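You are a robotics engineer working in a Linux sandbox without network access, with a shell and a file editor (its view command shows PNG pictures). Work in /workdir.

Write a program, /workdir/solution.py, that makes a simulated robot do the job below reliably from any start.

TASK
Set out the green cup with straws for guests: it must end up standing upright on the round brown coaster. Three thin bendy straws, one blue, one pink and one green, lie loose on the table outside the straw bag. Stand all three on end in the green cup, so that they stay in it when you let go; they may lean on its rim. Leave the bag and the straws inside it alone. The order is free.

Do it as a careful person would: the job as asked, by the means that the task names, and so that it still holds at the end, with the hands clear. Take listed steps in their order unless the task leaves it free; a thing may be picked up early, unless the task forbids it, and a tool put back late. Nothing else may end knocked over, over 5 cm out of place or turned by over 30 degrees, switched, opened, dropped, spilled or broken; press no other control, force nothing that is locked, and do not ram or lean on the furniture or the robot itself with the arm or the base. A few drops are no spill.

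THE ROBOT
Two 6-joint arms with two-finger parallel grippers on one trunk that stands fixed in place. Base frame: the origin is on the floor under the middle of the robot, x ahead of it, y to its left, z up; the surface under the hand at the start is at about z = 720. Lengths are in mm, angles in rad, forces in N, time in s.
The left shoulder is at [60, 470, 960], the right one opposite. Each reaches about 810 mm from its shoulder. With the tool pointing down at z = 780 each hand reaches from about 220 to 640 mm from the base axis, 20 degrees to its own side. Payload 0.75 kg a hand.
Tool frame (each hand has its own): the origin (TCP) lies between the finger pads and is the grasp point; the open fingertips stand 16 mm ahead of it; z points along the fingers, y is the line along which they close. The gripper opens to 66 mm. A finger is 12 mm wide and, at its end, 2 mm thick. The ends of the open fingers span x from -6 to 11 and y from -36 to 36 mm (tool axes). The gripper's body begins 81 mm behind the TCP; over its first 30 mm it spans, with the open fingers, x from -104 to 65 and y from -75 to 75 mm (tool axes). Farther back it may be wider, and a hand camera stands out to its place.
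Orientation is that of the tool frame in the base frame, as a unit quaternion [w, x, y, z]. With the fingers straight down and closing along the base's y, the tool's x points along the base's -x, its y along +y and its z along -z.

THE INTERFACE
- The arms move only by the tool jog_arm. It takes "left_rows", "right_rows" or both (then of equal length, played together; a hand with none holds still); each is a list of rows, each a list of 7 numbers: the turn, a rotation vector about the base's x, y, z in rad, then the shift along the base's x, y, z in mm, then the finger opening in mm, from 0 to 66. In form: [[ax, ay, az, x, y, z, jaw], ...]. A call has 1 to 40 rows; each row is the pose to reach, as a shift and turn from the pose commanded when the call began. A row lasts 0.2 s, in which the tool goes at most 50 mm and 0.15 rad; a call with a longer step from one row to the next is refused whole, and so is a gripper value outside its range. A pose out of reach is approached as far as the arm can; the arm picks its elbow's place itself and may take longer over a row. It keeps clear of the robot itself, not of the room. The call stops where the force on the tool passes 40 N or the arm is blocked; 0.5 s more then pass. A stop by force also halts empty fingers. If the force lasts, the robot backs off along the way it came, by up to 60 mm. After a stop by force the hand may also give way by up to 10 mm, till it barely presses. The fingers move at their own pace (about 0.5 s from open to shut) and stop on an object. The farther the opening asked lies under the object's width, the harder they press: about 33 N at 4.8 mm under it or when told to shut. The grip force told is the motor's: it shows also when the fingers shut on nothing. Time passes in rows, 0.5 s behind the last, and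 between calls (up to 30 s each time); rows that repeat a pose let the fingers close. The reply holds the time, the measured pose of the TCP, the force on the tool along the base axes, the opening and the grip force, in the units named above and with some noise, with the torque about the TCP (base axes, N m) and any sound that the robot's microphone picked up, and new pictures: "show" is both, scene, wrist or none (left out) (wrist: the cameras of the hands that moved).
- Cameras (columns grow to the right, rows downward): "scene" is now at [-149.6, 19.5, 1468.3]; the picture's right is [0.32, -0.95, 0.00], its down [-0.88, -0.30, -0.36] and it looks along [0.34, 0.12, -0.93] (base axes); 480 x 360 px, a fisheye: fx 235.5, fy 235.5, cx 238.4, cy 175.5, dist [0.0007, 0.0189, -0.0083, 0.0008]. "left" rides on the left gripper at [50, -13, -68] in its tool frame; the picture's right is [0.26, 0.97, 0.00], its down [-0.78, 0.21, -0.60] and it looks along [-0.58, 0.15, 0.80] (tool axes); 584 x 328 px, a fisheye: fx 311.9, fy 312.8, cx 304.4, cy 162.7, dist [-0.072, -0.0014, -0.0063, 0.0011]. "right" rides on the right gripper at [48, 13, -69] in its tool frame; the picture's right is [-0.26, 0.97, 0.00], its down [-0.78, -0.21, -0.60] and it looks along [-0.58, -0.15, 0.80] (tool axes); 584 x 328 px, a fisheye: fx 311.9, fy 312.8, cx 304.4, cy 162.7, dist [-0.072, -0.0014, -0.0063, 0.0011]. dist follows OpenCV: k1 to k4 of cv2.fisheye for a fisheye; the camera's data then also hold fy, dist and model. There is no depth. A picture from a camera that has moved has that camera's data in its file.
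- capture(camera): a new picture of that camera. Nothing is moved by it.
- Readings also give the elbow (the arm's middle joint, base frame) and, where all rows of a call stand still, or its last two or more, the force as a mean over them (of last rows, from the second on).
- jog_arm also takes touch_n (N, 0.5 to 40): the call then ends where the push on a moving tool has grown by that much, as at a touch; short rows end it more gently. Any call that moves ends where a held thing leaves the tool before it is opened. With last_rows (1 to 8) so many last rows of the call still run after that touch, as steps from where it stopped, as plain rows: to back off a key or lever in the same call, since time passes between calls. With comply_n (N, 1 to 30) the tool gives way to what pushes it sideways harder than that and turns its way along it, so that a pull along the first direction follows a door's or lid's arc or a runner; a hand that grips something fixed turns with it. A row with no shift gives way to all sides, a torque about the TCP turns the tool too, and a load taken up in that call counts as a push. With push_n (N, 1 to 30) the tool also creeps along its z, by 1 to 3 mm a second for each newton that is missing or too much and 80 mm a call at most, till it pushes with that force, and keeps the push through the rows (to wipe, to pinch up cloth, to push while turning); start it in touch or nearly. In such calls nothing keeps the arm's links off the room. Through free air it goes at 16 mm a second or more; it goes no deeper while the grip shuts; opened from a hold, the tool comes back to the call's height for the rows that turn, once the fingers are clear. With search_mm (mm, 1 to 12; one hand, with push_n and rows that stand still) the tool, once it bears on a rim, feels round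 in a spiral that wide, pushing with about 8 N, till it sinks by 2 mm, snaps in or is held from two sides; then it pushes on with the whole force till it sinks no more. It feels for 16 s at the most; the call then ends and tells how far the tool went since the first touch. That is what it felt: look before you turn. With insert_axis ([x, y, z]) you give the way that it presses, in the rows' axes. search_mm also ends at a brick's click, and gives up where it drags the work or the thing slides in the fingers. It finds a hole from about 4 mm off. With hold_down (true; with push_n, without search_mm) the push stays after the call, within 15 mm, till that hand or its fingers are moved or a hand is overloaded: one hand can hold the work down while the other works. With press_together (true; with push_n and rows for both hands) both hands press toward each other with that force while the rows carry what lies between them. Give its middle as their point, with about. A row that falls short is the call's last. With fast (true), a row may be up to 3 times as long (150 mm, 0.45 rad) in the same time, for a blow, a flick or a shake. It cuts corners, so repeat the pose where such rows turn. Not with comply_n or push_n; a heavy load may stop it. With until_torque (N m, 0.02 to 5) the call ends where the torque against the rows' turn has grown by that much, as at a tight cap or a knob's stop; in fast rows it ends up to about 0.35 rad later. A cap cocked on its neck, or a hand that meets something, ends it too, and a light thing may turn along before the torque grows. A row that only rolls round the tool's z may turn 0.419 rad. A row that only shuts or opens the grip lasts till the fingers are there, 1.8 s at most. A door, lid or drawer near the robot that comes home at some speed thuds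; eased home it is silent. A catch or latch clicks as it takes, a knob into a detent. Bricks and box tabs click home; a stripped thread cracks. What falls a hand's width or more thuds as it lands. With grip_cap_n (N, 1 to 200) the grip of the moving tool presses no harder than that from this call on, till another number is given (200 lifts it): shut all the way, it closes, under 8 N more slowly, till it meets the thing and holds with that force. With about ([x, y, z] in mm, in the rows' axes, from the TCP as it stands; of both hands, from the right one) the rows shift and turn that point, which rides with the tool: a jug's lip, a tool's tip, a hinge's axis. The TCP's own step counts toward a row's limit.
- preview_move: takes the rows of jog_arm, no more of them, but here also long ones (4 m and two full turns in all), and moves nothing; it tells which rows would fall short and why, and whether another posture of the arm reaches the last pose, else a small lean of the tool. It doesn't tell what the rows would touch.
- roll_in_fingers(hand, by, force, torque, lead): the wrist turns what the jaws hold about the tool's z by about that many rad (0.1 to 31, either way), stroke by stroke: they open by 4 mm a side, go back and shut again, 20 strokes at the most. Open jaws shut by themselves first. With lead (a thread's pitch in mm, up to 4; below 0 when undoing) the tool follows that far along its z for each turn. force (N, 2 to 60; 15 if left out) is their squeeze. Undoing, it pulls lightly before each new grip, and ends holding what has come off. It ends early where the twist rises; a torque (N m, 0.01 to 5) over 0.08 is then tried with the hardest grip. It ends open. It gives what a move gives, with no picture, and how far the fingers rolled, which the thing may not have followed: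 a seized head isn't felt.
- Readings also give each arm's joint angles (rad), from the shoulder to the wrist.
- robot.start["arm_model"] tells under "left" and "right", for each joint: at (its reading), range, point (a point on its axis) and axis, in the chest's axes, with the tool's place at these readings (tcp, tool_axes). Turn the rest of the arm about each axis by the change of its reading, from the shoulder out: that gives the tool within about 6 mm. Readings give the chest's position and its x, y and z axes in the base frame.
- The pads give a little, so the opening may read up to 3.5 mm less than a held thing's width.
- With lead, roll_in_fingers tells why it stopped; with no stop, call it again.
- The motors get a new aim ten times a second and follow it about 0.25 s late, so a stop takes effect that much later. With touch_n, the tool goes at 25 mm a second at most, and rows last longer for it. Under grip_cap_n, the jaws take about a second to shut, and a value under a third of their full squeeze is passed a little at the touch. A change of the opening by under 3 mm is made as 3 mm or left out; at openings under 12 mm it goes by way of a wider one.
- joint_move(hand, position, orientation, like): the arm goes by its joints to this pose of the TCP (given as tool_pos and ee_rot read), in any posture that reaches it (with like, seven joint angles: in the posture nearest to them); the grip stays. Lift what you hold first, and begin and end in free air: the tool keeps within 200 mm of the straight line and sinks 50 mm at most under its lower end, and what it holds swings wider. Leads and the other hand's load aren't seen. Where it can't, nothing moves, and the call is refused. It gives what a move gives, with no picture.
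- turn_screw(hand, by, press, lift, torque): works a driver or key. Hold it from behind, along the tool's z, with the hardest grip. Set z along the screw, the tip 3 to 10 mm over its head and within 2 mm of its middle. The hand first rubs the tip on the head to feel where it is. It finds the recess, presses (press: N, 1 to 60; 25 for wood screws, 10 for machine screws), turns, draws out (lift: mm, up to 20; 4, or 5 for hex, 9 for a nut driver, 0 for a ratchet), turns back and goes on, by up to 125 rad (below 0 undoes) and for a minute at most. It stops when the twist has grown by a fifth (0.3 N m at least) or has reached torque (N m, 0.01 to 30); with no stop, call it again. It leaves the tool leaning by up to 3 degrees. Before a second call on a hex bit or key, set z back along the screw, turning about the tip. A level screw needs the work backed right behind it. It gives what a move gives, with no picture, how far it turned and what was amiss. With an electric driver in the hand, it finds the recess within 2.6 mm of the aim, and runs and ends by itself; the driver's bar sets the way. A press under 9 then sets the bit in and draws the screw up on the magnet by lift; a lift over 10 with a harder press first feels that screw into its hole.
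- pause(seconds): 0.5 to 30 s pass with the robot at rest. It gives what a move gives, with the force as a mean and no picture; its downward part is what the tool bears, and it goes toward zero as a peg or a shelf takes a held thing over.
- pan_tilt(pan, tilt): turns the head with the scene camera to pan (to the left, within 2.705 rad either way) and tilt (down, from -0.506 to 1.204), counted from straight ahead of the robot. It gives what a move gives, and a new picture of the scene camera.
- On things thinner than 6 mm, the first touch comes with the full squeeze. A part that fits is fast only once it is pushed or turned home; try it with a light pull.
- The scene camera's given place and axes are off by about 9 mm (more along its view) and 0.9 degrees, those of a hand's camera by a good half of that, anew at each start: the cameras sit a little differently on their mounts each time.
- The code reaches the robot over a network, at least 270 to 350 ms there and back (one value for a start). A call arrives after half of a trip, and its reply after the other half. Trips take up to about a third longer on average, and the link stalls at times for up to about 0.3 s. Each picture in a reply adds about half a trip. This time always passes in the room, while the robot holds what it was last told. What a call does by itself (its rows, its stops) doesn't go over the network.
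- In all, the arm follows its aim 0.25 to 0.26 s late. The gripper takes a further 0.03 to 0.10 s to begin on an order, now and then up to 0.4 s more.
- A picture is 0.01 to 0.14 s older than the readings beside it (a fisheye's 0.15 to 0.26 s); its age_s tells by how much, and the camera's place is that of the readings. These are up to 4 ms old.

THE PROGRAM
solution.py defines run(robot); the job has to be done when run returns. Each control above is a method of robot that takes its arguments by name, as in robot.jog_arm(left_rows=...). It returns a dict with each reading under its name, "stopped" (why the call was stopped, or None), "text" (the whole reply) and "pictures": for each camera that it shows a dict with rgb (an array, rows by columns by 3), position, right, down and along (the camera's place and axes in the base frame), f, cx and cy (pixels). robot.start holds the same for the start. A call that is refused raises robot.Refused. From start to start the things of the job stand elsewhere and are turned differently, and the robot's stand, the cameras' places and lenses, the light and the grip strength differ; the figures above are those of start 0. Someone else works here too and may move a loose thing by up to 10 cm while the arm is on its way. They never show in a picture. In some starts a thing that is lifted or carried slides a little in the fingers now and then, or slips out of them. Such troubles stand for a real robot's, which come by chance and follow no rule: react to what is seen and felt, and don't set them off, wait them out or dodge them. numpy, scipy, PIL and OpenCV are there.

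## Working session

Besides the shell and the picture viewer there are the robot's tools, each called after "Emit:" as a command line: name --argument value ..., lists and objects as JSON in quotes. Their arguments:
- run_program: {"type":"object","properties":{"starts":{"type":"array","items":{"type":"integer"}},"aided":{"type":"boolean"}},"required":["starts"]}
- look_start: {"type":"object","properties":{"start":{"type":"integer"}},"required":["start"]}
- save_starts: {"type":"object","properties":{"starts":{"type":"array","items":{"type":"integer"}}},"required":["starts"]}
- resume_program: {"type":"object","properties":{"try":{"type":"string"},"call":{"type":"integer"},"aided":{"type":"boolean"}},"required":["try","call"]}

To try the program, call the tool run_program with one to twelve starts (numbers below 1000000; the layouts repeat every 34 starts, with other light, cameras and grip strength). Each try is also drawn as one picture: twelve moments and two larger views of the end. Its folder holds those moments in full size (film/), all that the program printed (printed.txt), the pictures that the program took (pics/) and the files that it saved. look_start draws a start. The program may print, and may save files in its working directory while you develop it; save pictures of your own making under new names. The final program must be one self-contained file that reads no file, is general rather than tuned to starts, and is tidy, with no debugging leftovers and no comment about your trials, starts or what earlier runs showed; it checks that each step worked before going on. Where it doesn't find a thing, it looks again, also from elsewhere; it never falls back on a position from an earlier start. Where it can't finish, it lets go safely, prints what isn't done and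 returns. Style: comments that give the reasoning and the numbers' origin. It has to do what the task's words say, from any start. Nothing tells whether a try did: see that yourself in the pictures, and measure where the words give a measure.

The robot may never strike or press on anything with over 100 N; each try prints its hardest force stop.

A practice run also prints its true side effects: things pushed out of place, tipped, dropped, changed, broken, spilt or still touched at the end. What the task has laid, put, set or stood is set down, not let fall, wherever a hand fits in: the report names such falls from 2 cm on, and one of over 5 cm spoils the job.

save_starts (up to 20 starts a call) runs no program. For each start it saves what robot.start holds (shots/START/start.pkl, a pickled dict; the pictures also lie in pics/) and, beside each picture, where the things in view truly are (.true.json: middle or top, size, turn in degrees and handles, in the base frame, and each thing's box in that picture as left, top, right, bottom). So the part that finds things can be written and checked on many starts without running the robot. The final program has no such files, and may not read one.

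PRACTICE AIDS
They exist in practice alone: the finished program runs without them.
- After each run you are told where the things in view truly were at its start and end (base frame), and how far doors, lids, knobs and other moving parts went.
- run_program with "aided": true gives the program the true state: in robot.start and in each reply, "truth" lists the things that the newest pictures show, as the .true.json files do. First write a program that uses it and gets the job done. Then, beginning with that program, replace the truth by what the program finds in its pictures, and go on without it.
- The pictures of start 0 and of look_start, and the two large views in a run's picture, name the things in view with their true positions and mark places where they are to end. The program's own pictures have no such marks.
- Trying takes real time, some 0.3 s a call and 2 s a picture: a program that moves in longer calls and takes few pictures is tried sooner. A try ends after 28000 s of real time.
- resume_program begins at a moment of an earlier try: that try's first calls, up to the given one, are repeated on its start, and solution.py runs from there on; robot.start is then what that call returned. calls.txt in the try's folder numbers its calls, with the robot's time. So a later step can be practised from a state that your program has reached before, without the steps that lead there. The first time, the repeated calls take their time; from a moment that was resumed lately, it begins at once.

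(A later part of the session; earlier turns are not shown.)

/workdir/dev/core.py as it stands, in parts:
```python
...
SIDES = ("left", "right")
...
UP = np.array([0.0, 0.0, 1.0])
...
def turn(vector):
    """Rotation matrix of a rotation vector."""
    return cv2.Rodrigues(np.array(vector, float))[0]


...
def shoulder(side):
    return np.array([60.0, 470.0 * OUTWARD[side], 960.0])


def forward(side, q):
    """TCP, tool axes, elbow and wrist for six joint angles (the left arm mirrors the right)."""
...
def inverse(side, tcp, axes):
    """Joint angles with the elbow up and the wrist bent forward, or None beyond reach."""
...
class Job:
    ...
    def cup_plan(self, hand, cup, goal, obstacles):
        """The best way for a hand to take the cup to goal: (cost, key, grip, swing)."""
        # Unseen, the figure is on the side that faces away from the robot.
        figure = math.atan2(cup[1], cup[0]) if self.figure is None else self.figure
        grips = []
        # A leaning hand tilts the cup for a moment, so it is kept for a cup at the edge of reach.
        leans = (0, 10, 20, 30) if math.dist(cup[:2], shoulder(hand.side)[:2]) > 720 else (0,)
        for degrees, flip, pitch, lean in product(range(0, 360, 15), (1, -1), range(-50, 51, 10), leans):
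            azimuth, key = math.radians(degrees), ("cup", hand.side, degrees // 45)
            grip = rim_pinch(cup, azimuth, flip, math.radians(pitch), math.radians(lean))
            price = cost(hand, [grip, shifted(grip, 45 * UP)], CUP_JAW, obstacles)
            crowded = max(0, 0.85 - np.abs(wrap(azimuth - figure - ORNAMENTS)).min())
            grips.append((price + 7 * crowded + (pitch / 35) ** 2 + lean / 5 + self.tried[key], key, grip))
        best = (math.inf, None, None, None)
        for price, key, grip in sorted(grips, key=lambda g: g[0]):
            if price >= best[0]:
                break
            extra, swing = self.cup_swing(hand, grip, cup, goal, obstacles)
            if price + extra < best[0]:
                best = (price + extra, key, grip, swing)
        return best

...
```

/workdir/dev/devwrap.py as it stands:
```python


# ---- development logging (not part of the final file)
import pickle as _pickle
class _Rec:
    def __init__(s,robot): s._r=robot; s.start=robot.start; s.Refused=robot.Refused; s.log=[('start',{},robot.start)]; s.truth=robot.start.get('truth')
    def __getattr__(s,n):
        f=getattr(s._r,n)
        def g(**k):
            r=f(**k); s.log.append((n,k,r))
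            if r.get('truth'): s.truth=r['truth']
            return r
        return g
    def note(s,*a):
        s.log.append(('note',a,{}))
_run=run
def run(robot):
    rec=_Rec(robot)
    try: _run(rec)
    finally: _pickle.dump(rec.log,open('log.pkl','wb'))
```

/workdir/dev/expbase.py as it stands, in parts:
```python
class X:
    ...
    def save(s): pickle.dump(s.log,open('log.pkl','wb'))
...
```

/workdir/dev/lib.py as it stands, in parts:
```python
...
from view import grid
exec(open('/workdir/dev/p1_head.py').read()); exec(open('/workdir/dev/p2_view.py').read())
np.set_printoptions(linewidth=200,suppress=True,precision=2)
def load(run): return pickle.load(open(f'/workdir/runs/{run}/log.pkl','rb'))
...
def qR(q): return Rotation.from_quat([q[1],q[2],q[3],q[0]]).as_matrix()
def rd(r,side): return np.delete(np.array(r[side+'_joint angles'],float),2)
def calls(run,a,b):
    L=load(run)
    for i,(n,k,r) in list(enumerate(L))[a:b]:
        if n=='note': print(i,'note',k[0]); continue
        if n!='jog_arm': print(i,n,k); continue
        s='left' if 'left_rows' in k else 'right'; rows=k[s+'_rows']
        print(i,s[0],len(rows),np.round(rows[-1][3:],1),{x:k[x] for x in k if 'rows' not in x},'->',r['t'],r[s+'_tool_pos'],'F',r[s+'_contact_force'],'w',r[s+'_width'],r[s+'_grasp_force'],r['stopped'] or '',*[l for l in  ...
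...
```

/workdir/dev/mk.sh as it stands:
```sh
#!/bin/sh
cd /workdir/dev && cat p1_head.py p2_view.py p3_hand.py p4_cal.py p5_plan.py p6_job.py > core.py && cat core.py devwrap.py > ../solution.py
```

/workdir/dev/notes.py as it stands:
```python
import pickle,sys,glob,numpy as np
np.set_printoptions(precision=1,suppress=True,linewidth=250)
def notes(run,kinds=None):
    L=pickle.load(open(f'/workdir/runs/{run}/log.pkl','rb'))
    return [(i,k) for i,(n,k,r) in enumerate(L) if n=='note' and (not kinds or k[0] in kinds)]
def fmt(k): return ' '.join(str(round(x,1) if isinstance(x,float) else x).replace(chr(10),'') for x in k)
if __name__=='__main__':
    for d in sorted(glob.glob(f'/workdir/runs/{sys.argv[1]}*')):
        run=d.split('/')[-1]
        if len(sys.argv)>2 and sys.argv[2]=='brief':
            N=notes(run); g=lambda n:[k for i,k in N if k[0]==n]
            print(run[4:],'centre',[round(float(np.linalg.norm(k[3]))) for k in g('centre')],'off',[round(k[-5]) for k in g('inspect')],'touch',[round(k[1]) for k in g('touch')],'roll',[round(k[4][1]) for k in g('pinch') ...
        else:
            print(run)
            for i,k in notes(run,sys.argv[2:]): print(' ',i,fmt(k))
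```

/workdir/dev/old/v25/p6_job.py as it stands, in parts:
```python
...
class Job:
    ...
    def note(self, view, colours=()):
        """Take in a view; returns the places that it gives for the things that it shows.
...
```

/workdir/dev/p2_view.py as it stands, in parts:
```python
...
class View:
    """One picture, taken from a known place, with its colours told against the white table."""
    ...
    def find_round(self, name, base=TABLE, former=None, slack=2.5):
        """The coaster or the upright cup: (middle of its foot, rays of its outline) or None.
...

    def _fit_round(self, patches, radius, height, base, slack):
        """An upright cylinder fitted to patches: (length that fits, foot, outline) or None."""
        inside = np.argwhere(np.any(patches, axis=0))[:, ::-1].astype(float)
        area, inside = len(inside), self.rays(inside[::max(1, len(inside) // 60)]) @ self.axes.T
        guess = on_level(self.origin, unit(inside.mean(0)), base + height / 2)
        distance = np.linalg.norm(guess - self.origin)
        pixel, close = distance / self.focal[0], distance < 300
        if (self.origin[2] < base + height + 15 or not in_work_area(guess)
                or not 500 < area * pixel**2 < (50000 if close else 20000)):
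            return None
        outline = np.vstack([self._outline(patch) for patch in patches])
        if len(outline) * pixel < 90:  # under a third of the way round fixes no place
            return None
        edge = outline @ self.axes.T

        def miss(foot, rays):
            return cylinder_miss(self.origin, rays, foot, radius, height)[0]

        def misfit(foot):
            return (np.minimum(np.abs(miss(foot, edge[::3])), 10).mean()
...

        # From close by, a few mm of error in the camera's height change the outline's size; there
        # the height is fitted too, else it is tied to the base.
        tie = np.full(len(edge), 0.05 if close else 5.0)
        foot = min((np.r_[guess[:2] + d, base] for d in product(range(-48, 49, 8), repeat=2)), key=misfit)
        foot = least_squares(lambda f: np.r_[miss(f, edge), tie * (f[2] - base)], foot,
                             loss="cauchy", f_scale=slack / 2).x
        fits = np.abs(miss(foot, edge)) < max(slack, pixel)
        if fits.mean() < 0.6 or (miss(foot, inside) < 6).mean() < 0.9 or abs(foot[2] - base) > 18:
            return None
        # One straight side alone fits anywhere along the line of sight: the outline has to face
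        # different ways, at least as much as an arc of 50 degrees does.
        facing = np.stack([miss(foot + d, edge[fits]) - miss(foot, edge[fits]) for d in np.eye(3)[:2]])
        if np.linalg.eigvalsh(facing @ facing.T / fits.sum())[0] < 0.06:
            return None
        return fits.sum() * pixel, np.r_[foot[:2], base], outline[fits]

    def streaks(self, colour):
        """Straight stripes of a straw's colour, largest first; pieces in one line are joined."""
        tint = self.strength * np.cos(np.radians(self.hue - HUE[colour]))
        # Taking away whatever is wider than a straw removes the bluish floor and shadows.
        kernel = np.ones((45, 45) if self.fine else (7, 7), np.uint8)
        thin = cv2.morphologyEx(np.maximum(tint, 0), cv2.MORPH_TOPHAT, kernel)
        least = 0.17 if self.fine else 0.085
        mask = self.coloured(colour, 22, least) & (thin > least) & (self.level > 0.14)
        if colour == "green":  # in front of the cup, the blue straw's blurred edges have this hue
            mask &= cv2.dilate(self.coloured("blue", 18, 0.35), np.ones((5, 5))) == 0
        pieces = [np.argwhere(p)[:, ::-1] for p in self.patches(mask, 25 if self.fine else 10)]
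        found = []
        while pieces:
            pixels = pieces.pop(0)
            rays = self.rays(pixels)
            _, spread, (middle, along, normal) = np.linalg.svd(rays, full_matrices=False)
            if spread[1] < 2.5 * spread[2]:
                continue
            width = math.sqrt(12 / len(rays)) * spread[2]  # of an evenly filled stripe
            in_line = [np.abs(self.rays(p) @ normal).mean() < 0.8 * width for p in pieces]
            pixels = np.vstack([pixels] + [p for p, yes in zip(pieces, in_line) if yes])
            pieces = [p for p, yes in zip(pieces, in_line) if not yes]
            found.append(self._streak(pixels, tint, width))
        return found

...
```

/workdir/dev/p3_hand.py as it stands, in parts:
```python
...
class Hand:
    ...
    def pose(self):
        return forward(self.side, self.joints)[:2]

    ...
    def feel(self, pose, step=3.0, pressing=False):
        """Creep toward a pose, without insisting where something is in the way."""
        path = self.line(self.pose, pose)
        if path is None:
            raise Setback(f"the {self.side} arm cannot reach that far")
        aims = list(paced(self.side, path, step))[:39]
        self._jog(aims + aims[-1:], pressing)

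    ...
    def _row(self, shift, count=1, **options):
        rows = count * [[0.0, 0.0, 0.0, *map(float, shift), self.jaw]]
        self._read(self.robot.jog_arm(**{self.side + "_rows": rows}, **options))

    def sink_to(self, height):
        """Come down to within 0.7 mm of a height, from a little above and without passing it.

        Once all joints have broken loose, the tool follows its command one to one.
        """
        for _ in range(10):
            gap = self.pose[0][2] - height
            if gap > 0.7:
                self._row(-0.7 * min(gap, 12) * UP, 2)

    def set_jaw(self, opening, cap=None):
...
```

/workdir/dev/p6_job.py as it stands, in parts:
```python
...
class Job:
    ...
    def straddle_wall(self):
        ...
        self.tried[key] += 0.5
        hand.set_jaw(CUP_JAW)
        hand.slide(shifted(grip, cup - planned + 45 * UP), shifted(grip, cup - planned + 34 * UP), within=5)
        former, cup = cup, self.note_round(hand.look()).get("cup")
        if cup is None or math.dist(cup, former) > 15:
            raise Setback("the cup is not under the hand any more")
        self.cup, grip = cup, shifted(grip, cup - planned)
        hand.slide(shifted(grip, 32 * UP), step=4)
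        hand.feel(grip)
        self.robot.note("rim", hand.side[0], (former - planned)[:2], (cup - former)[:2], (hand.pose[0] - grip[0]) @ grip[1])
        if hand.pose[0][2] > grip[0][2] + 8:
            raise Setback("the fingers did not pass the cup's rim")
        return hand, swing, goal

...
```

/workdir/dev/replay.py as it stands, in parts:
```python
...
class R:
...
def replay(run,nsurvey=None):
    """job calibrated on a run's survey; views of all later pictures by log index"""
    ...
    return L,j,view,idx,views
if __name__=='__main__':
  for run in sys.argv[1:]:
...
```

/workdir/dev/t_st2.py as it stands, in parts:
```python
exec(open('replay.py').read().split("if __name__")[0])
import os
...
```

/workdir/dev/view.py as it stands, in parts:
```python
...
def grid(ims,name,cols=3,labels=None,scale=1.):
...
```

View /workdir/m0.png

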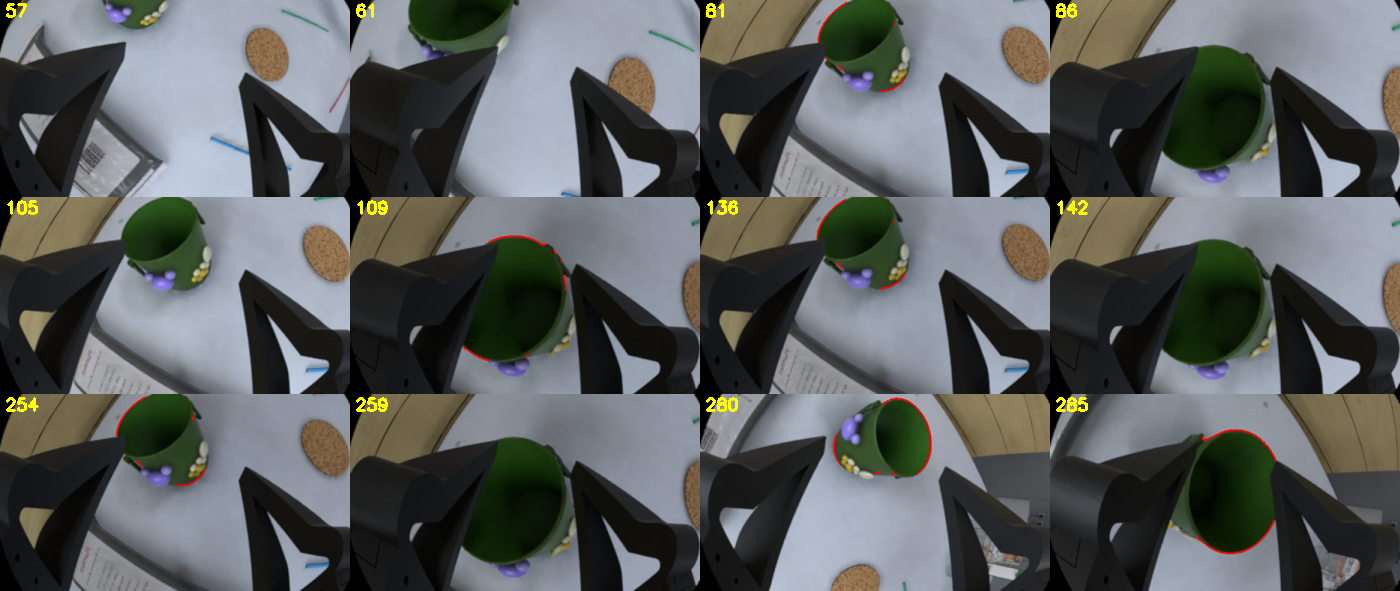

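```bash
cd /workdir/dev && cat > t_x.py <<'EOF'
exec(open('replay.py').read().split("if __name__")[0])
import inspect,textwrap
src=open('p2_view.py').read()
a=src.index("    def _fit_round"); b=src.index("    def streaks")
f=textwrap.dedent(src[a:b])
f=f.replace("    if len(outline) * pixel < 90:","    print('   len',round(len(outline)*pixel),'area',round(area*pixel**2),'dist',round(distance))\n    if len(outline) * pixel < 90:")
f=f.replace("    if fits.mean() < 0.6","    print('   fit',round(fits.mean(),2),'in',(miss(foot, inside) < 6).mean(),foot)\n    if fits.mean() < 0.6")
f=f.replace("    if np.linalg.eigvalsh","    print('   eig',np.linalg.eigvalsh(facing @ facing.T / fits.sum())[0])\n    if np.linalg.eigvalsh")
f=f.replace("    if (self.origin[2] <","    print('  try',np.round(guess),round(area*pixel**2))\n    if (self.origin[2] <")
exec(f); View._fit_round=_fit_round
run=sys.argv[1]
L,j,view,idx,views=replay.__call__(run) if 0 else (None,)*5
import io,contextlib
with contextlib.redirect_stdout(io.StringIO()): L,j,view,idx,views=replay(run)
for i in map(int,sys.argv[2:]):
    v=view(i); print(i); c=v.find_round('cup'); print('  ->',c and c[0])
EOF
python3 t_x.py 031_start27 86 142 259 105 109 57
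cat > t_fr.py <<'EOF'
exec(open('lib.py').read())
import os
rows=[]
for d in sorted(glob.glob('../runs/02[89]_*')+glob.glob('../runs/031_*')):
    run=os.path.basename(d); L=load(run); cmd={}; prev={}
    for s in SIDES: cmd[s]=forward(s,rd(L[0][2],s))[:2]; prev[s]=rd(L[0][2],s)
    for n,k,r in L[1:]:
        if n!='jog_arm': continue
        s='left' if 'left_rows' in k else 'right'; R=k[s+'_rows']; row=R[-1]; q=rd(r,s)
        cmd[s]=(cmd[s][0]+row[3:6],turn(row[:3])@cmd[s][1])
        if r['stopped']: cmd[s]=forward(s,q)[:2]
        qc=inverse(s,*cmd[s])
        if qc is not None and len(R)>5:
            t=forward(s,q); ext=math.dist(t[3][:2],shoulder(s)[:2])
            rows.append((int(run.split('start')[1]),s=='left',ext,*np.degrees(q-prev[s]),*np.degrees(qc-q)))
        prev[s]=q
np.save('/tmp/fr.npy',np.array(rows))
EOF
python3 t_fr.py; python3 - <<'EOF'
import numpy as np
r=np.load('/tmp/fr.npy'); print(len(r))
for j in (1,2):
  print('joint',j)
  for lo in range(150,600,75):
    m=(r[:,2]>lo)&(r[:,2]<=lo+75); mv=r[:,3+j]; lag=r[:,9+j]
    f=lambda x:np.round(np.percentile(x,[10,50,90]),2) if len(x) else None
    print(lo,m.sum(),'down',f(lag[m&(mv>1)&(mv<10)]),'up',f(lag[m&(mv<-1)&(mv>-10)]))
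EOF
```

```text
86
  try [753. 121. 772.] 8302
   len 163 area 8302 dist 179
   fit 0.59 in 1.0 [736.31 122.77 725.32]
  -> None
142
  try [749. 119. 772.] 7917
   len 161 area 7917 dist 175
   fit 0.56 in 1.0 [735.3  122.34 724.5 ]
  -> None
259
  try [749. 118. 772.] 8195
   len 162 area 8195 dist 175
   fit 0.56 in 1.0 [735.73 122.07 725.58]
  -> None
105
  try [747. 107. 772.] 9150
   len 178 area 9150 dist 249
   fit 0.59 in 1.0 [743.48 120.64 719.9 ]
  -> None
109
  try [750. 118. 772.] 8048
   len 165 area 8048 dist 176
   fit 0.62 in 1.0 [736.01 123.2  725.98]
   eig 0.17528117202512564
  -> [736.01 123.2  720.  ]
57
  try [712. 144. 772.] 1169
   len 27 area 1169 dist 245
  -> None
2198
joint 1
150 2 down None up [0.05 0.05 0.05]
225 398 down [0.7  1.23 2.36] up [-0.88 -0.57 -0.24]
300 234 down [0.57 1.15 2.18] up [-1.58 -1.   -0.58]
375 457 down [0.21 0.88 1.93] up [-2.19 -1.42 -0.72]
450 660 down [-0.01  0.6   1.62] up [-2.65 -1.77 -0.73]
525 447 down [-0.54  0.1   1.07] up [-3.26 -2.6  -0.93]
joint 2
150 2 down [0.68 0.68 0.68] up None
225 398 down [0.44 1.04 1.62] up [-0.25  0.31  0.95]
300 234 down [0.17 0.54 1.2 ] up [-0.91 -0.51  0.27]
375 457 down [-0.48  0.42  0.99] up [-1.47 -0.33  0.83]
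450 660 down [-0.93  0.15  1.39] up [-1.29  0.05  1.14]
525 447 down [-0.95  0.59  1.99] up [-1.62  0.57  1.59]
```

```bash
cd /workdir/dev && python3 - <<'EOF'
s=open('p2_view.py').read()
s=s.replace("""        if fits.mean() < 0.6 or (miss(foot, inside) < 6).mean() < 0.9 or abs(foot[2] - base) > 18:
            return None
""","""        # The cup's ornaments may make up a good third of the outline that is seen.
        if (fits.mean() < 0.45 or fits.sum() * pixel < 60 or (miss(foot, inside) < 6).mean() < 0.9
                or abs(foot[2] - base) > 18):
            return None
""")
open('p2_view.py','w').write(s)
s=open('p3_hand.py').read()
s=s.replace('''        Once all joints have broken loose, the tool follows its command one to one.
        """
        for _ in range(10):
            gap = self.pose[0][2] - height
            if gap > 0.7:
                self._row(-0.7 * min(gap, 12) * UP, 2)
''','''        Once all joints have broken loose, the tool follows its command one to one; where it stays
        15 mm behind, something is in its way.
        """
        aim = self.pose[0][2]
        for _ in range(10):
            if not height + 0.7 < self.pose[0][2] < aim + 15:
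                break
            drop = 0.7 * min(self.pose[0][2] - height, 12)
            self._row(-drop * UP, 2)
            aim -= drop
''')
open('p3_hand.py','w').write(s)
s=open('p6_job.py').read()
s=s.replace('''        hand.feel(grip)
        self.robot.note("rim"''','''        hand.feel(grip)
        hand.sink_to(grip[0][2] + 1.5)
        self.robot.note("rim"''')
s=s.replace("if hand.pose[0][2] > grip[0][2] + 8:","if hand.pose[0][2] > grip[0][2] + 6:")
open('p6_job.py','w').write(s)
EOF
./mk.sh; cat scan.py
```

```text
exec(open('/workdir/dev/replay.py').read().split("if __name__")[0])
import os
for run in sys.argv[1:]:
    L,j,view,idx,views=replay(run); T=truth(int(run.split('start')[1])); out=[]; n=Counter()
    notes=[(i,k) for i,(a,k,r) in enumerate(L) if a=='note' and k[0]=='inspect']
    for i in idx:
        v=view(i)
        places=[T['cup'],T['coaster'][:2]]+[k[-3] for _,k in notes]
        f=v.find_round('cup',723)
        if f:
            n['cup']+=1; d=min(math.dist(f[0][:2],p) for p in places)
            if d>18: out.append(f'{i}{v.camera[0]}:cup{f[0][:2].round()}')
        f=v.find_round('coaster')
        if f:
            n['co']+=1
            if math.dist(f[0][:2],T['coaster'][:2])>18: out.append(f'{i}{v.camera[0]}:coaster{f[0][:2].round()}')
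        cup=next((np.r_[k[-3],726] for a,k in notes if a>i),None)
        for c in STRAWS:
            f=v.find_lying(c,cup=cup if i>60 else None)
            if f:
                n['st']+=1; m=f[0].mean(0)
                d=min(np.linalg.norm((m-p)[:2]-np.clip((m-p)@u,-98,98)*u[:2]) for p,u in T['straws'])
                if d>18: out.append(f'{i}{v.camera[0]}:{c}{m[:2].round()}L{math.dist(*f[0]):.0f}')
    print(run,len(idx),dict(n),*out,flush=True)
```

```bash
cd /workdir/dev && R=$(cd ../runs; ls -d 027_* 028_* 029_* 031_*); A=$(echo $R | cut -d' ' -f1-14); B=$(echo $R | cut -d' ' -f15-); export OMP_NUM_THREADS=1; (python3 scan.py $A > /tmp/a.txt & python3 scan.py $B > /tmp/b.txt; wait); cat /tmp/a.txt /tmp/b.txt | cut -c1-330
```

```text
027_start12 49 {'cup': 38, 'co': 35, 'st': 78} 140l:cup[ 619. -175.]
027_start16 49 {'cup': 42, 'co': 35, 'st': 71}
027_start17 38 {'cup': 26, 'co': 25, 'st': 59}
028_start0 39 {'cup': 26, 'co': 27, 'st': 72} 205s:blue[550. 265.]L58 256s:blue[577. 412.]L73
028_start10 43 {'cup': 32, 'co': 30, 'st': 63} 42r:cup[615. 197.] 210s:blue[ 226. -149.]L48
028_start13 40 {'cup': 29, 'co': 27, 'st': 62}
028_start19 46 {'cup': 34, 'co': 30, 'st': 68} 296s:blue[ 766. -452.]L69
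028_start20 43 {'cup': 32, 'co': 27, 'st': 64}
028_start22 45 {'cup': 34, 'co': 31, 'st': 70}
028_start28 44 {'cup': 33, 'co': 30, 'st': 65} 113l:cup[ 622. -119.]
028_start30 48 {'cup': 33, 'co': 31, 'st': 72}
028_start33 45 {'cup': 37, 'co': 30, 'st': 58} 78r:cup[564. -58.]
028_start4 38 {'cup': 25, 'co': 24, 'st': 55}
028_start5 38 {'cup': 28, 'co': 25, 'st': 61}
028_start7 39 {'cup': 27, 'co': 30, 'st': 61} 104s:coaster[ 732. -562.] 154s:coaster[ 733. -560.] 203s:coaster[ 733. -561.] 255s:coaster[ 733. -562.]
029_start11 39 {'cup': 29, 'co': 26, 'st': 62}
029_start14 39 {'cup': 30, 'co': 25, 'st': 64} 80l:cup[ 618. -115.] 220s:blue[431. 554.]L58 273s:blue[705.  76.]L67
029_start15 44 {'cup': 34, 'co': 31, 'st': 71} 106r:cup[538. -49.]
029_start18 43 {'cup': 30, 'co': 35, 'st': 67}
029_start21 44 {'cup': 35, 'co': 26, 'st': 65}
029_start23 39 {'cup': 27, 'co': 27, 'st': 57} 79r:cup[566.   4.] 166s:blue[ 608. -209.]L59
029_start24 39 {'cup': 26, 'co': 25, 'st': 51}
029_start35 39 {'cup': 29, 'co': 27, 'st': 71} 81r:cup[555.  20.] 208s:blue[ 652. -337.]L81 263s:blue[ 646. -340.]L78
029_start37 43 {'cup': 29, 'co': 25, 'st': 78}
029_start40 39 {'cup': 29, 'co': 29, 'st': 71} 203s:blue[ 218. -507.]L96 259s:blue[456. 598.]L76
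029_start8 40 {'cup': 31, 'co': 22, 'st': 59}
029_start9 53 {'cup': 35, 'co': 34, 'st': 71} 299l:blue[506. 183.]L200 301r:blue[505. 181.]L196 302s:blue[502. 191.]L183 312s:blue[506. 184.]L198 319l:blue[507. 183.]L200 323l:blue[507. 181.]L202
031_start27 64 {'cup': 60, 'co': 55, 'st': 95}
```

Emit:
run_program --starts '[27]'

```text
start 27: the program ran to its end; ended at 570 s after 274 calls; force stops 0; side effects: none; picture: runs/032_start27/film.png
truly, at the start (base frame, mm): green straw cup middle [669.0, 167.0, 772.0], turned 26.0 degrees; coaster middle [520.0, 18.0, 723.0], turned -74.0 degrees; short bendy straw middle [418.0, 169.0, 723.0], turned 17.0 degrees; short bendy straw middle [260.0, -132.0, 723.0], turned 72.0 degrees; short bendy straw middle [475.0, -166.0, 723.0], turned -138.0 degrees; far loop of the green cup middle [688.0, 206.0, 793.0], turned to 0.0 degrees (shut 0.0, open 160.0); tumbler middle [618.0, -300.0, 766.0], turned -90.0 degrees; straw bag middle [704.0, 332.0, 731.0]; tumbler middle [728.0, -290.0, 766.0], turned -90.0 degrees; teaspoon middle [598.0, -420.0, 727.0], turned -10.0 degrees
truly, at the end (base frame, mm): green straw cup middle [522.0, 22.0, 778.0], turned 10.0 degrees; coaster middle [520.0, 18.0, 723.0], turned -74.0 degrees; short bendy straw middle [545.0, 32.0, 812.0], turned -111.0 degrees; green cup top [524.0, 15.0, 730.0], turned 10.0 degrees; short bendy straw middle [541.0, -2.0, 810.0], turned -58.0 degrees; short bendy straw middle [544.0, 19.0, 813.0], turned -2.0 degrees; teaspoon middle [598.0, -420.0, 727.0], turned -10.0 degrees; tumbler middle [618.0, -300.0, 766.0], turned -90.0 degrees
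truly, parts that move: far loop of the green cup turns from 0 (shut) to 160 (open) degrees: 0 at the start, 0 to 4.8 on the way, 4.7 at the end; near loop of the green cup turns from 0 (shut) to 160 (open) degrees: 0 at the start, 0 to 2.7 on the way, 2.5 at the end
Done.
```

```bash
cd /workdir/dev && python3 notes.py 032 rim down centre inspect && cat > e15.py <<'EOF'

_rp=rim_pinch
def rim_pinch(cup,azimuth,flip,pitch,lean):
    return _rp(cup,azimuth,flip,pitch,math.radians(30) if math.dist(cup[:2],_C[0][:2])<3 else lean)
_C=[None]
_cc=Job.choose_for_cup
def _cfc(self):
    if _C[0] is None or not self.tried["placing"] and not getattr(self,'once',0): _C[0]=self.cup
    return _cc(self)
Job.choose_for_cup=_cfc
_ca=Job.carry_cup
def _carry(self,hand,*a):
    self.once=1; _C[0]=np.zeros(3); print('lean',math.degrees(math.asin(hand.pose[1][2,1])),'tilt',math.degrees(math.acos(-hand.pose[1][2,2])))
    return _ca(self,hand,*a)
Job.carry_cup=_carry
Job.undone=lambda self: [] if self.cup_placed else ['cup']
EOF
cat core.py e15.py devwrap.py > ../solution.py
```

```text
032_start27
  63 rim l [-7.1  2.2] [ 2.6 -3.4] [-1.1 -0.3 -3.1]
  74 down 5.3 [ 1.5 -2.   1.6]
  80 centre True True [-4.3  2. ]
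  88 down 4.5 [-2.5 -2.3  2.7]
  92 centre True True [3.6 4.4]
  101 down 3.5 [ 0.9 -1.2  2. ]
  114 inspect 4.9 2 [531.3  14.5] 0 3
  176 inspect 5.0 2 [531.1  14.4] 1 2
  231 inspect 5.1 2 [530.8  14.2] 2 1
  294 inspect 4.8 2 [530.8  14.2] 3 0
```

Emit:
run_program --starts '[2,4,9,13]'

```text
start 2: the program ran to its end; ended at 234 s after 119 calls; force stops 0; side effects: none; picture: runs/033_start2/film.png
truly, at the start (base frame, mm): green straw cup middle [678.0, 142.0, 772.0], turned 141.0 degrees; coaster middle [481.0, -5.0, 723.0], turned 63.0 degrees; short bendy straw middle [386.0, 235.0, 723.0], turned 69.0 degrees; green cup top [682.0, 149.0, 724.0], turned 141.0 degrees; short bendy straw middle [341.0, 38.0, 723.0], turned 50.0 degrees; short bendy straw middle [292.0, -140.0, 723.0], turned -90.0 degrees; tumbler middle [542.0, -250.0, 766.0], turned -90.0 degrees; straw bag middle [654.0, 382.0, 731.0]; tumbler middle [652.0, -240.0, 766.0], turned -90.0 degrees; teaspoon middle [522.0, -370.0, 727.0], turned -10.0 degrees
truly, at the end (base frame, mm): green straw cup middle [739.0, 81.0, 772.0], turned 147.0 degrees; coaster middle [481.0, -5.0, 723.0], turned 63.0 degrees; short bendy straw middle [386.0, 235.0, 723.0], turned 69.0 degrees; short bendy straw middle [341.0, 38.0, 723.0], turned 50.0 degrees; short bendy straw middle [292.0, -140.0, 723.0], turned -90.0 degrees; teaspoon middle [522.0, -370.0, 727.0], turned -10.0 degrees; sponge middle [512.0, -620.0, 736.0]; tumbler middle [542.0, -250.0, 766.0], turned -90.0 degrees; water jug middle [643.0, -500.0, 825.0], turned -110.0 degrees; lid middle [662.0, -660.0, 998.0], turned -90.0 degrees
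truly, parts that move: far loop of the green cup turns from 0 (shut) to 160 (open) degrees: 0 at the start, 0 to 3.9 on the way, 3.9 at the end
lean 30.498032295907635 tilt 41.65639467532554
Setback: the fingers missed the cup's wall
Setback: no hand can take the cup to the coaster
Setback: no hand can take the cup to the coaster
Setback: no hand can take the cup to the coaster
Setback: no hand can take the cup to the coaster
Setback: no hand can take the cup to the coaster
Not done: cup

start 4: the program ran to its end; ended at 270 s after 128 calls; force stops 0; side effects: none; picture: runs/033_start4/film.png
truly, at the start (base frame, mm): green straw cup middle [717.0, 252.0, 772.0], turned 77.0 degrees; coaster middle [501.0, 156.0, 723.0], turned 94.0 degrees; short bendy straw middle [293.0, 176.0, 723.0], turned -93.0 degrees; green cup top [725.0, 251.0, 724.0], turned 77.0 degrees; short bendy straw middle [241.0, -8.0, 723.0], turned -100.0 degrees; short bendy straw middle [432.0, -183.0, 723.0], turned 93.0 degrees; far loop of the green cup middle [699.0, 290.0, 793.0], turned to 0.0 degrees (shut 0.0, open 160.0); tumbler middle [700.0, -200.0, 766.0], turned -90.0 degrees; straw bag middle [655.0, 432.0, 731.0]; teaspoon middle [680.0, -320.0, 727.0], turned -10.0 degrees
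truly, at the end (base frame, mm): green straw cup middle [491.0, 155.0, 778.0], turned 77.0 degrees; coaster middle [502.0, 156.0, 723.0], turned 94.0 degrees; short bendy straw middle [293.0, 176.0, 723.0], turned -93.0 degrees; green cup top [499.0, 154.0, 730.0], turned 77.0 degrees; short bendy straw middle [241.0, -8.0, 723.0], turned -100.0 degrees; short bendy straw middle [432.0, -183.0, 723.0], turned 93.0 degrees; far loop of the green cup middle [473.0, 194.0, 799.0], turned to 0.1 degrees (shut 0.0, open 160.0)
truly, parts that move: far loop of the green cup turns from 0 (shut) to 160 (open) degrees: 0 at the start, 0 to 0.2 on the way, 0.1 at the end; near loop of the green cup turns from 0 (shut) to 160 (open) degrees: 0 at the start, 0 to 0.7 on the way, 0.7 at the end
Setback: the cup is not under the hand any more
lean 30.345767257032787 tilt 35.83268613851055
lean -0.18829615343241093 tilt 21.500067859495296
Done.

start 9: the program ran to its end; ended at 248 s after 115 calls; force stops 0; side effects: none; picture: runs/033_start9/film.png
truly, at the start (base frame, mm): green straw cup middle [663.0, 131.0, 772.0], turned 20.0 degrees; coaster middle [493.0, -112.0, 723.0], turned -13.0 degrees; short bendy straw middle [523.0, 51.0, 723.0], turned 88.0 degrees; short bendy straw middle [410.0, -316.0, 723.0], turned 5.0 degrees; short bendy straw middle [477.0, -272.0, 723.0], turned -175.0 degrees; tumbler middle [670.0, -386.0, 766.0], turned -90.0 degrees; teaspoon middle [650.0, -506.0, 727.0], turned -10.0 degrees; tumbler middle [780.0, -376.0, 766.0], turned -90.0 degrees
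truly, at the end (base frame, mm): green straw cup middle [488.0, -105.0, 778.0], turned 67.0 degrees; coaster middle [494.0, -112.0, 723.0], turned -13.0 degrees; short bendy straw middle [523.0, 51.0, 723.0], turned 88.0 degrees; green cup top [496.0, -107.0, 730.0], turned 67.0 degrees; short bendy straw middle [410.0, -316.0, 723.0], turned 5.0 degrees; short bendy straw middle [477.0, -272.0, 723.0], turned -175.0 degrees
truly, parts that move: near loop of the green cup turns from 0 (shut) to 160 (open) degrees: 0 at the start, 0 to 10.2 on the way, 9.4 at the end; far loop of the green cup turns from 0 (shut) to 160 (open) degrees: 0 at the start, 0 to 6.6 on the way, 6.3 at the end
lean -29.411927813659524 tilt 55.50128905295998
lean -0.8969151395894439 tilt 51.251074724410344
lean 0.23682663794356235 tilt 51.43093184115999
Done.

start 13: the program ran to its end; ended at 242 s after 125 calls; force stops 0; side effects: none; picture: runs/033_start13/film.png
truly, at the start (base frame, mm): green straw cup middle [706.0, 224.0, 772.0], turned -39.0 degrees; coaster middle [524.0, 13.0, 723.0], turned 175.0 degrees; short bendy straw middle [326.0, 211.0, 723.0], turned -130.0 degrees; short bendy straw middle [270.0, -144.0, 723.0], turned -95.0 degrees; short bendy straw middle [308.0, -140.0, 723.0], turned -90.0 degrees; tumbler middle [558.0, -250.0, 766.0], turned -90.0 degrees; near loop of the green cup middle [655.0, 211.0, 793.0], turned to 0.0 degrees (shut 0.0, open 160.0); tumbler middle [668.0, -240.0, 766.0], turned -90.0 degrees; teaspoon middle [538.0, -370.0, 727.0], turned -10.0 degrees
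truly, at the end (base frame, mm): green straw cup middle [779.0, 143.0, 772.0], turned -56.0 degrees; coaster middle [524.0, 13.0, 723.0], turned 175.0 degrees; short bendy straw middle [326.0, 211.0, 723.0], turned -130.0 degrees; short bendy straw middle [270.0, -144.0, 723.0], turned -95.0 degrees; short bendy straw middle [308.0, -140.0, 723.0], turned -90.0 degrees; teaspoon middle [538.0, -370.0, 727.0], turned -10.0 degrees; tumbler middle [558.0, -250.0, 766.0], turned -90.0 degrees; sponge middle [528.0, -620.0, 736.0]; water jug middle [658.0, -500.0, 825.0], turned -110.0 degrees; lid middle [678.0, -660.0, 998.0], turned -90.0 degrees
truly, parts that move: near loop of the green cup turns from 0 (shut) to 160 (open) degrees: 0 at the start, 0 to 2.4 on the way, 2.4 at the end
Setback: the cup is not under the hand any more
lean 30.350451099285593 tilt 41.78919718079365
Setback: the fingers missed the cup's wall
Setback: no hand can take the cup to the coaster
Setback: no hand can take the cup to the coaster
Setback: no hand can take the cup to the coaster
Setback: no hand can take the cup to the coaster
Setback: no hand can take the cup to the coaster
Not done: cup
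```

```bash
cd /workdir/dev && python3 notes.py 033; python3 - <<'EOF'
exec(open('lib.py').read())
ims=[];lab=[]
for run in ('033_start2','033_start13'):
    L=load(run); k=[i for i,x in enumerate(L) if x[0]=='note' and x[1][0]=='rim'][0]
    calls(run,k-5,k+5)
    idx=[i for i,x in enumerate(L) if x[0]=='capture']; b=[i for i in idx if i<k][-2:]+[i for i in idx if i>k][:2]
    for i in b:
        for cam,c in L[i][2]['pictures'].items(): ims.append(c['rgb']); lab.append(f'{run} {i}')
grid(ims,'../m0.png',4,lab,.6)
EOF
```

```text
033_start13
  72 inspect 271.6 1 [705.5 212.4] 0 3
  87 rim l [-1.9  0.5] [-3.6  3.3] [ 1.4 -0.8 -1.5]
  99 inspect 281.8 1 [782.7 134.3] 0 3
  107 inspect 286.3 0 [782.6 134.2] 0 3
  113 inspect 286.4 0 [782.7 134.3] 0 3
  119 inspect 286.1 0 [782.4 134.2] 0 3
  125 inspect 286.0 0 [782.5 134.2] 0 3
  131 inspect 286.4 0 [782.9 134.3] 0 3
033_start2
  62 rim l [-4.4  3. ] [1.1 1. ] [0.4 0.4 0.1]
  80 inspect 281.3 1 [763.2  92.1] 0 3
  90 inspect 285.6 0 [763.3  92. ] 0 3
  98 inspect 285.4 0 [763.1  91.9] 0 3
  106 inspect 286.6 0 [763.2  92. ] 0 3
  114 inspect 285.6 0 [763.4  92. ] 0 3
  122 inspect 285.6 0 [763.4  92.1] 0 3
033_start4
  75 inspect 150.6 2 [643.2 215.3] 0 3
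  90 rim l [-8.1 -4.1] [ 1.5 -0.4] [-0.2  2.8  0. ]
  102 down 2.7 [ 4.7 -5.5 13.3]
  108 centre True True [-12.1   6.4]
  116 down 2.7 [-0.6 -1.   0.3]
  120 centre False True [0. 0.]
  132 inspect 2.6 2 [501.3 156.6] 0 3
033_start9
  63 rim l [-7.6  7.2] [-1.2 -1.3] [-2.7  3.3  0.6]
  77 down 3.4 [ 2.6 -2.  10.1]
  82 centre True True [-19.1  20.5]
  92 down 4.6 [-0.3 -1.6  6.3]
  96 centre True True [9.5 1.3]
  106 down 2.2 [-1.4 -3.8  1.9]
  119 inspect 6.1 2 [ 498.5 -106.7] 0 3
57 l 7 [ 66.8   9.8 -62.6  42. ] {} -> 130.1 [650.9, 183.6, 848.5] F [-19.8, 11.4, 3.3] w 42.0 0.0 
58 pause {'seconds': 0.5}
59 capture {'camera': 'left'}
60 l 2 [ 1.6  1.1 -1.1 42. ] {} -> 133.2 [653.3, 183.2, 848.2] F [-13.5, 9.3, 2.3] w 42.0 0.0 
61 l 12 [ -0.9   1.6 -34.4  42. ] {} -> 136.4 [653.9, 185.2, 817.0] F [-0.3, -1.2, 5.0] w 42.0 0.1 
62 note rim
63 l 5 [0. 0. 0. 0.] {'grip_cap_n': 20.0} -> 139.4 [653.9, 185.7, 815.9] F [-3.2, 1.1, 3.8] w 0.0 5.0 
64 l 5 [ 0.  0.  0. 22.] {'grip_cap_n': 200.0} -> 141.5 [653.6, 185.7, 815.1] F [-3.7, 1.1, 2.9] w 22.0 0.2 
65 l 8 [ 3.7 -2.9 77.  22. ] {} -> 143.9 [654.4, 185.2, 858.9] F [0.3, -0.1, -7.9] w 22.0 0.1 
66 l 6 [-0.6 -0.5 12.2 22. ] {} -> 146.0 [655.7, 184.3, 875.7] F [24.3, -16.4, -4.2] w 22.0 0.1 
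82 l 3 [-4.9  4.  -2.1 42. ] {} -> 166.1 [669.1, 248.4, 845.6] F [22.4, -12.6, -5.6] w 42.1 0.1 
83 l 4 [-0.6  0.   6.  42. ] {} -> 167.7 [669.3, 248.3, 852.1] F [17.3, -8.7, -6.9] w 42.1 0.1 
84 l 12 [ -4.    2.6 -52.2  42. ] {} -> 170.9 [667.7, 249.5, 827.6] F [4.3, -2.3, 5.0] w 42.1 0.0 
85 l 2 [-0.  -0.  -4.8 42. ] {} -> 172.1 [667.8, 249.8, 822.3] F [3.7, -2.9, 5.7] w 42.1 0.1 
86 l 2 [-0.  -0.  -1.2 42. ] {} -> 173.3 [667.7, 250.0, 821.4] F [2.5, -1.9, 5.2] w 42.1 0.0 
87 note rim
88 l 5 [0. 0. 0. 0.] {'grip_cap_n': 20.0} -> 176.3 [667.5, 250.0, 819.2] F [4.5, -3.9, 3.9] w 0.0 5.7 
89 l 5 [ 0.  0.  0. 22.] {'grip_cap_n': 200.0} -> 178.8 [667.5, 250.2, 819.0] F [-4.3, 3.5, 0.2] w 22.1 0.1 
90 l 8 [ 2.4 -1.4 74.5 22. ] {} -> 181.2 [665.1, 251.2, 863.6] F [-2.8, 1.6, -8.4] w 22.1 0.1 
91 l 5 [ 1.4 -0.7  8.8 22. ] {} -> 183.0 [668.4, 250.2, 875.4] F [17.4, -9.3, -5.7] w 22.1 0.0 
```

View /workdir/m0.png

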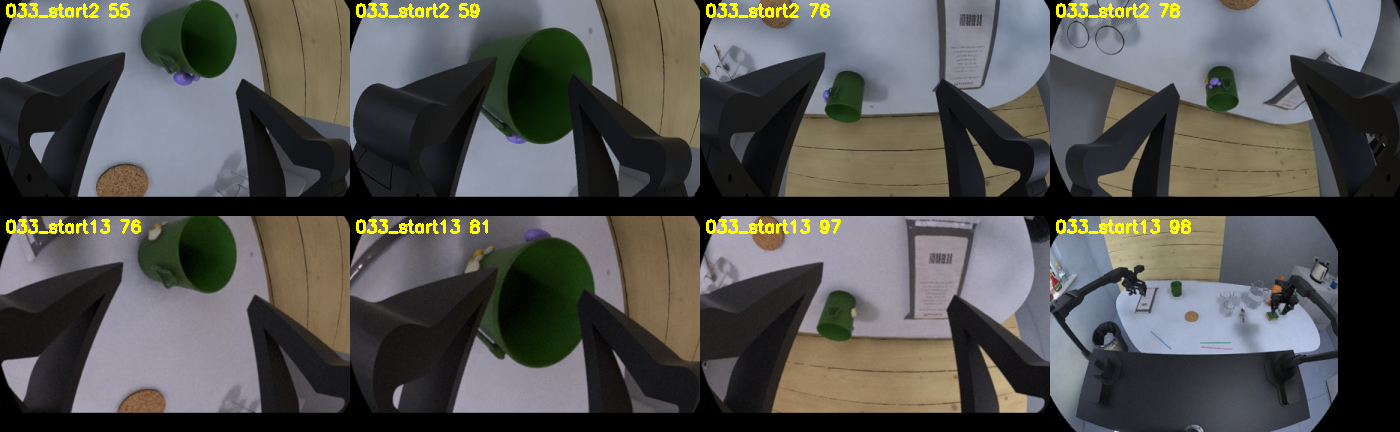

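```bash
cd /workdir/dev && grep -n "grip_cap_n" -B1 ../runs/033_start2/calls.txt | cut -c1-160 | head -4; grep -n "grip_cap_n" -B1 ../runs/033_start13/calls.txt | cut -c1-160 | head -8; python3 - <<'EOF'
exec(open('lib.py').read())
L=load('032_start27'); r=[x for x in L if x[0]=='jog_arm' and x[1].get('grip_cap_n')==20][0][2]; A=qR(r['left_ee_rot']); print(np.degrees(np.arcsin(A[2,1])),np.degrees(np.arccos(-A[2,2])))
EOF
cat > ../solution.py <<'EOF'
def run(robot):
    def j(jaw,n=1,dz=0,**k):
        r=robot.jog_arm(left_rows=[[0,0,0,0,0,dz*(i+1)/n,jaw] for i in range(n)],**k); print(jaw,k,r['left_width'],r['left_grasp_force'],r['left_tool_pos']); return r
    for w in (22,16,12,6.5): j(w,2,show='wrist')
    j(0,5,grip_cap_n=20,show='wrist')
    j(0,5,30,show='wrist')
EOF
```

```text
-0.6002449546655441 38.114798689282736
```

```bash
cd /workdir/dev && sed -n 54,64p ../runs/033_start2/calls.txt | cut -c1-200;  sed -n 80,88p ../runs/033_start13/calls.txt | cut -c1-200; python3 - <<'EOF'
exec(open('lib.py').read())
for run in ('033_start2','033_start13'):
    L=load(run); n=0
    for i,x in enumerate(L[1:]):
        if x[0]!='note': n+=1
        if x[0]=='jog_arm' and x[1].get('grip_cap_n')==20: print(run,n,x[2]['t']); break
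EOF
python3 notes.py 032 rim inspect | head -3; python3 - <<'EOF'
exec(open('/workdir/dev/lib.py').read())
calls('032_start27',52,66)
EOF
```

```text
54 125.9 s pause
55 126.2 s capture
56 127.8 s jog_arm
57 130.1 s jog_arm
58 131.4 s pause
59 131.7 s capture
60 133.2 s jog_arm
61 136.4 s jog_arm
62 139.4 s jog_arm
63 141.5 s jog_arm
64 143.9 s jog_arm
80 164.4 s capture
81 166.1 s jog_arm
82 167.7 s jog_arm
83 170.9 s jog_arm
84 172.1 s jog_arm
85 173.3 s jog_arm
86 176.3 s jog_arm
87 178.8 s jog_arm
88 181.2 s jog_arm
033_start2 62 139.4
033_start13 86 176.3
032_start27
  63 rim l [-7.1  2.2] [ 2.6 -3.4] [-1.1 -0.3 -3.1]
  114 inspect 4.9 2 [531.3  14.5] 0 3
52 l 7 [ 7.9 -1.1 26.3 66. ] {} -> 126.8 [595.0, 178.7, 894.9] F [-9.0, 2.6, -2.5] w 66.0 0.2 
53 pause {'seconds': 0.5}
54 capture {'camera': 'left'}
55 l 1 [ 0.  0.  0. 42.] {} -> 130.1 [596.9, 178.8, 897.1] F [-10.0, 3.0, -4.7] w 42.0 0.1 
56 l 7 [ 38.  -48.3 -65.8  42. ] {} -> 132.4 [635.4, 131.9, 843.7] F [-7.1, 5.0, 4.6] w 42.0 0.1 
57 pause {'seconds': 0.5}
58 capture {'camera': 'left'}
59 l 3 [ 1.4 -2.4 -3.3 42. ] {} -> 136.1 [637.8, 129.5, 840.1] F [-25.5, 12.5, 1.7] w 42.0 0.1 
60 l 3 [ 3.4  0.7 18.5 42. ] {} -> 137.6 [639.1, 129.1, 843.0] F [-14.4, 5.7, -3.2] w 42.0 0.1 
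61 l 3 [ 0.2  1.1  3.  42. ] {} -> 139.1 [640.6, 129.7, 844.0] F [4.4, -3.2, -3.2] w 42.0 0.0 
62 l 12 [ -6.4   0.4 -51.8  42. ] {} -> 142.3 [637.2, 131.7, 815.8] F [6.9, -2.2, 5.2] w 42.0 0.0 
63 note rim
64 l 5 [0. 0. 0. 0.] {'grip_cap_n': 20.0} -> 145.4 [637.0, 132.6, 812.9] F [-14.7, 7.7, 4.0] w 5.7 19.4 
65 l 6 [ 4.  -1.5 44.9  0. ] {} -> 147.5 [634.0, 133.0, 822.6] F [-4.6, 2.7, -9.5] w 5.4 18.4 
```

Emit:
resume_program --try "033_start2" --call 61

```text
start 2: the program ran to its end; ended at 147 s after 6 calls; force stops 0; side effects: green cup is still touched; picture: runs/034_start2/film.png
truly, at the start (base frame, mm): green straw cup middle [678.0, 142.0, 772.0], turned 141.0 degrees; coaster middle [481.0, -5.0, 723.0], turned 63.0 degrees; short bendy straw middle [386.0, 235.0, 723.0], turned 69.0 degrees; green cup top [682.0, 149.0, 724.0], turned 141.0 degrees; short bendy straw middle [341.0, 38.0, 723.0], turned 50.0 degrees; short bendy straw middle [292.0, -140.0, 723.0], turned -90.0 degrees; tumbler middle [542.0, -250.0, 766.0], turned -90.0 degrees; straw bag middle [654.0, 382.0, 731.0]; tumbler middle [652.0, -240.0, 766.0], turned -90.0 degrees; teaspoon middle [522.0, -370.0, 727.0], turned -10.0 degrees
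truly, at the end (base frame, mm): green straw cup middle [692.0, 142.0, 783.0], turned 152.0 degrees; coaster middle [481.0, -5.0, 723.0], turned 63.0 degrees; short bendy straw middle [386.0, 235.0, 723.0], turned 69.0 degrees; green cup top [711.0, 138.0, 739.0], turned 152.0 degrees; short bendy straw middle [341.0, 38.0, 723.0], turned 50.0 degrees; short bendy straw middle [292.0, -140.0, 723.0], turned -90.0 degrees; far loop of the green cup middle [643.0, 138.0, 790.0], turned to 5.7 degrees (shut 0.0, open 160.0); straw bag middle [654.0, 382.0, 731.0]; teaspoon middle [522.0, -370.0, 727.0], turned -10.0 degrees; sponge middle [512.0, -620.0, 736.0]; tumbler middle [542.0, -250.0, 766.0], turned -90.0 degrees; tumbler middle [652.0, -240.0, 766.0], turned -90.0 degrees; water jug middle [643.0, -500.0, 825.0], turned -110.0 degrees; lid middle [662.0, -660.0, 998.0], turned -90.0 degrees
truly, parts that move: far loop of the green cup turns from 0 (shut) to 160 (open) degrees: 0 at the start, 0 to 5.7 on the way, 5.7 at the end
22 {'show': 'wrist'} 22.0 0.0 [653.8, 185.8, 816.3]
16 {'show': 'wrist'} 15.9 0.0 [654.1, 185.6, 816.2]
12 {'show': 'wrist'} 12.2 0.7 [653.6, 185.4, 815.9]
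6.5 {'show': 'wrist'} 5.5 0.3 [653.7, 185.7, 815.5]
0 {'grip_cap_n': 20, 'show': 'wrist'} 3.2 20.3 [653.9, 185.8, 814.8]
0 {'show': 'wrist'} 3.2 19.8 [647.6, 190.3, 811.4]
```

Emit:
resume_program --try "033_start13" --call 85

```text
start 13: the program ran to its end; ended at 184 s after 6 calls; force stops 0; side effects: green cup tipped; picture: runs/035_start13/film.png
truly, at the start (base frame, mm): green straw cup middle [706.0, 224.0, 772.0], turned -39.0 degrees; coaster middle [524.0, 13.0, 723.0], turned 175.0 degrees; short bendy straw middle [326.0, 211.0, 723.0], turned -130.0 degrees; short bendy straw middle [270.0, -144.0, 723.0], turned -95.0 degrees; short bendy straw middle [308.0, -140.0, 723.0], turned -90.0 degrees; tumbler middle [558.0, -250.0, 766.0], turned -90.0 degrees; near loop of the green cup middle [655.0, 211.0, 793.0], turned to 0.0 degrees (shut 0.0, open 160.0); tumbler middle [668.0, -240.0, 766.0], turned -90.0 degrees; teaspoon middle [538.0, -370.0, 727.0], turned -10.0 degrees
truly, at the end (base frame, mm): green straw cup middle [763.0, 171.0, 765.0], turned 23.0 degrees; coaster middle [524.0, 13.0, 723.0], turned 175.0 degrees; short bendy straw middle [326.0, 211.0, 723.0], turned -130.0 degrees; green cup top [794.0, 135.0, 760.0], turned 23.0 degrees; short bendy straw middle [270.0, -144.0, 723.0], turned -95.0 degrees; short bendy straw middle [308.0, -140.0, 723.0], turned -90.0 degrees; far loop of the green cup middle [774.0, 210.0, 791.0], turned to -0.0 degrees (shut 0.0, open 160.0); straw bag middle [704.0, 382.0, 731.0]; teaspoon middle [538.0, -370.0, 727.0], turned -10.0 degrees; tumbler middle [558.0, -250.0, 766.0], turned -90.0 degrees; sponge middle [528.0, -620.0, 736.0]; water jug middle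 [658.0, -500.0, 825.0], turned -110.0 degrees; lid middle [678.0, -660.0, 998.0], turned -90.0 degrees
truly, parts that move: near loop of the green cup turns from 0 (shut) to 160 (open) degrees: 0 at the start, 0 to 35.1 on the way, 35.1 at the end; far loop of the green cup turns from 0 (shut) to 160 (open) degrees: -0 at the start, -0 to -0 on the way, -0 at the end
22 {'show': 'wrist'} 22.1 0.0 [667.5, 249.8, 820.3]
16 {'show': 'wrist'} 16.1 0.0 [666.9, 250.4, 819.2]
12 {'show': 'wrist'} 12.0 0.2 [666.7, 250.6, 818.8]
6.5 {'show': 'wrist'} 6.2 0.0 [666.9, 251.0, 818.2]
0 {'grip_cap_n': 20, 'show': 'wrist'} 0.0 5.2 [667.2, 251.4, 818.5]
0 {'show': 'wrist'} 0.0 5.8 [660.9, 254.8, 818.0]
```

```bash
cd /workdir/dev && sed -i 's/leans = (0, 10, 20, 30) if/leans = (0, 8, 16) if/' p6_job.py && ./mk.sh && sed -i 's/math.radians(30) if/math.radians(16) if/' e15.py && cat core.py e15.py devwrap.py > ../solution.py
```

```text
(no output)
```

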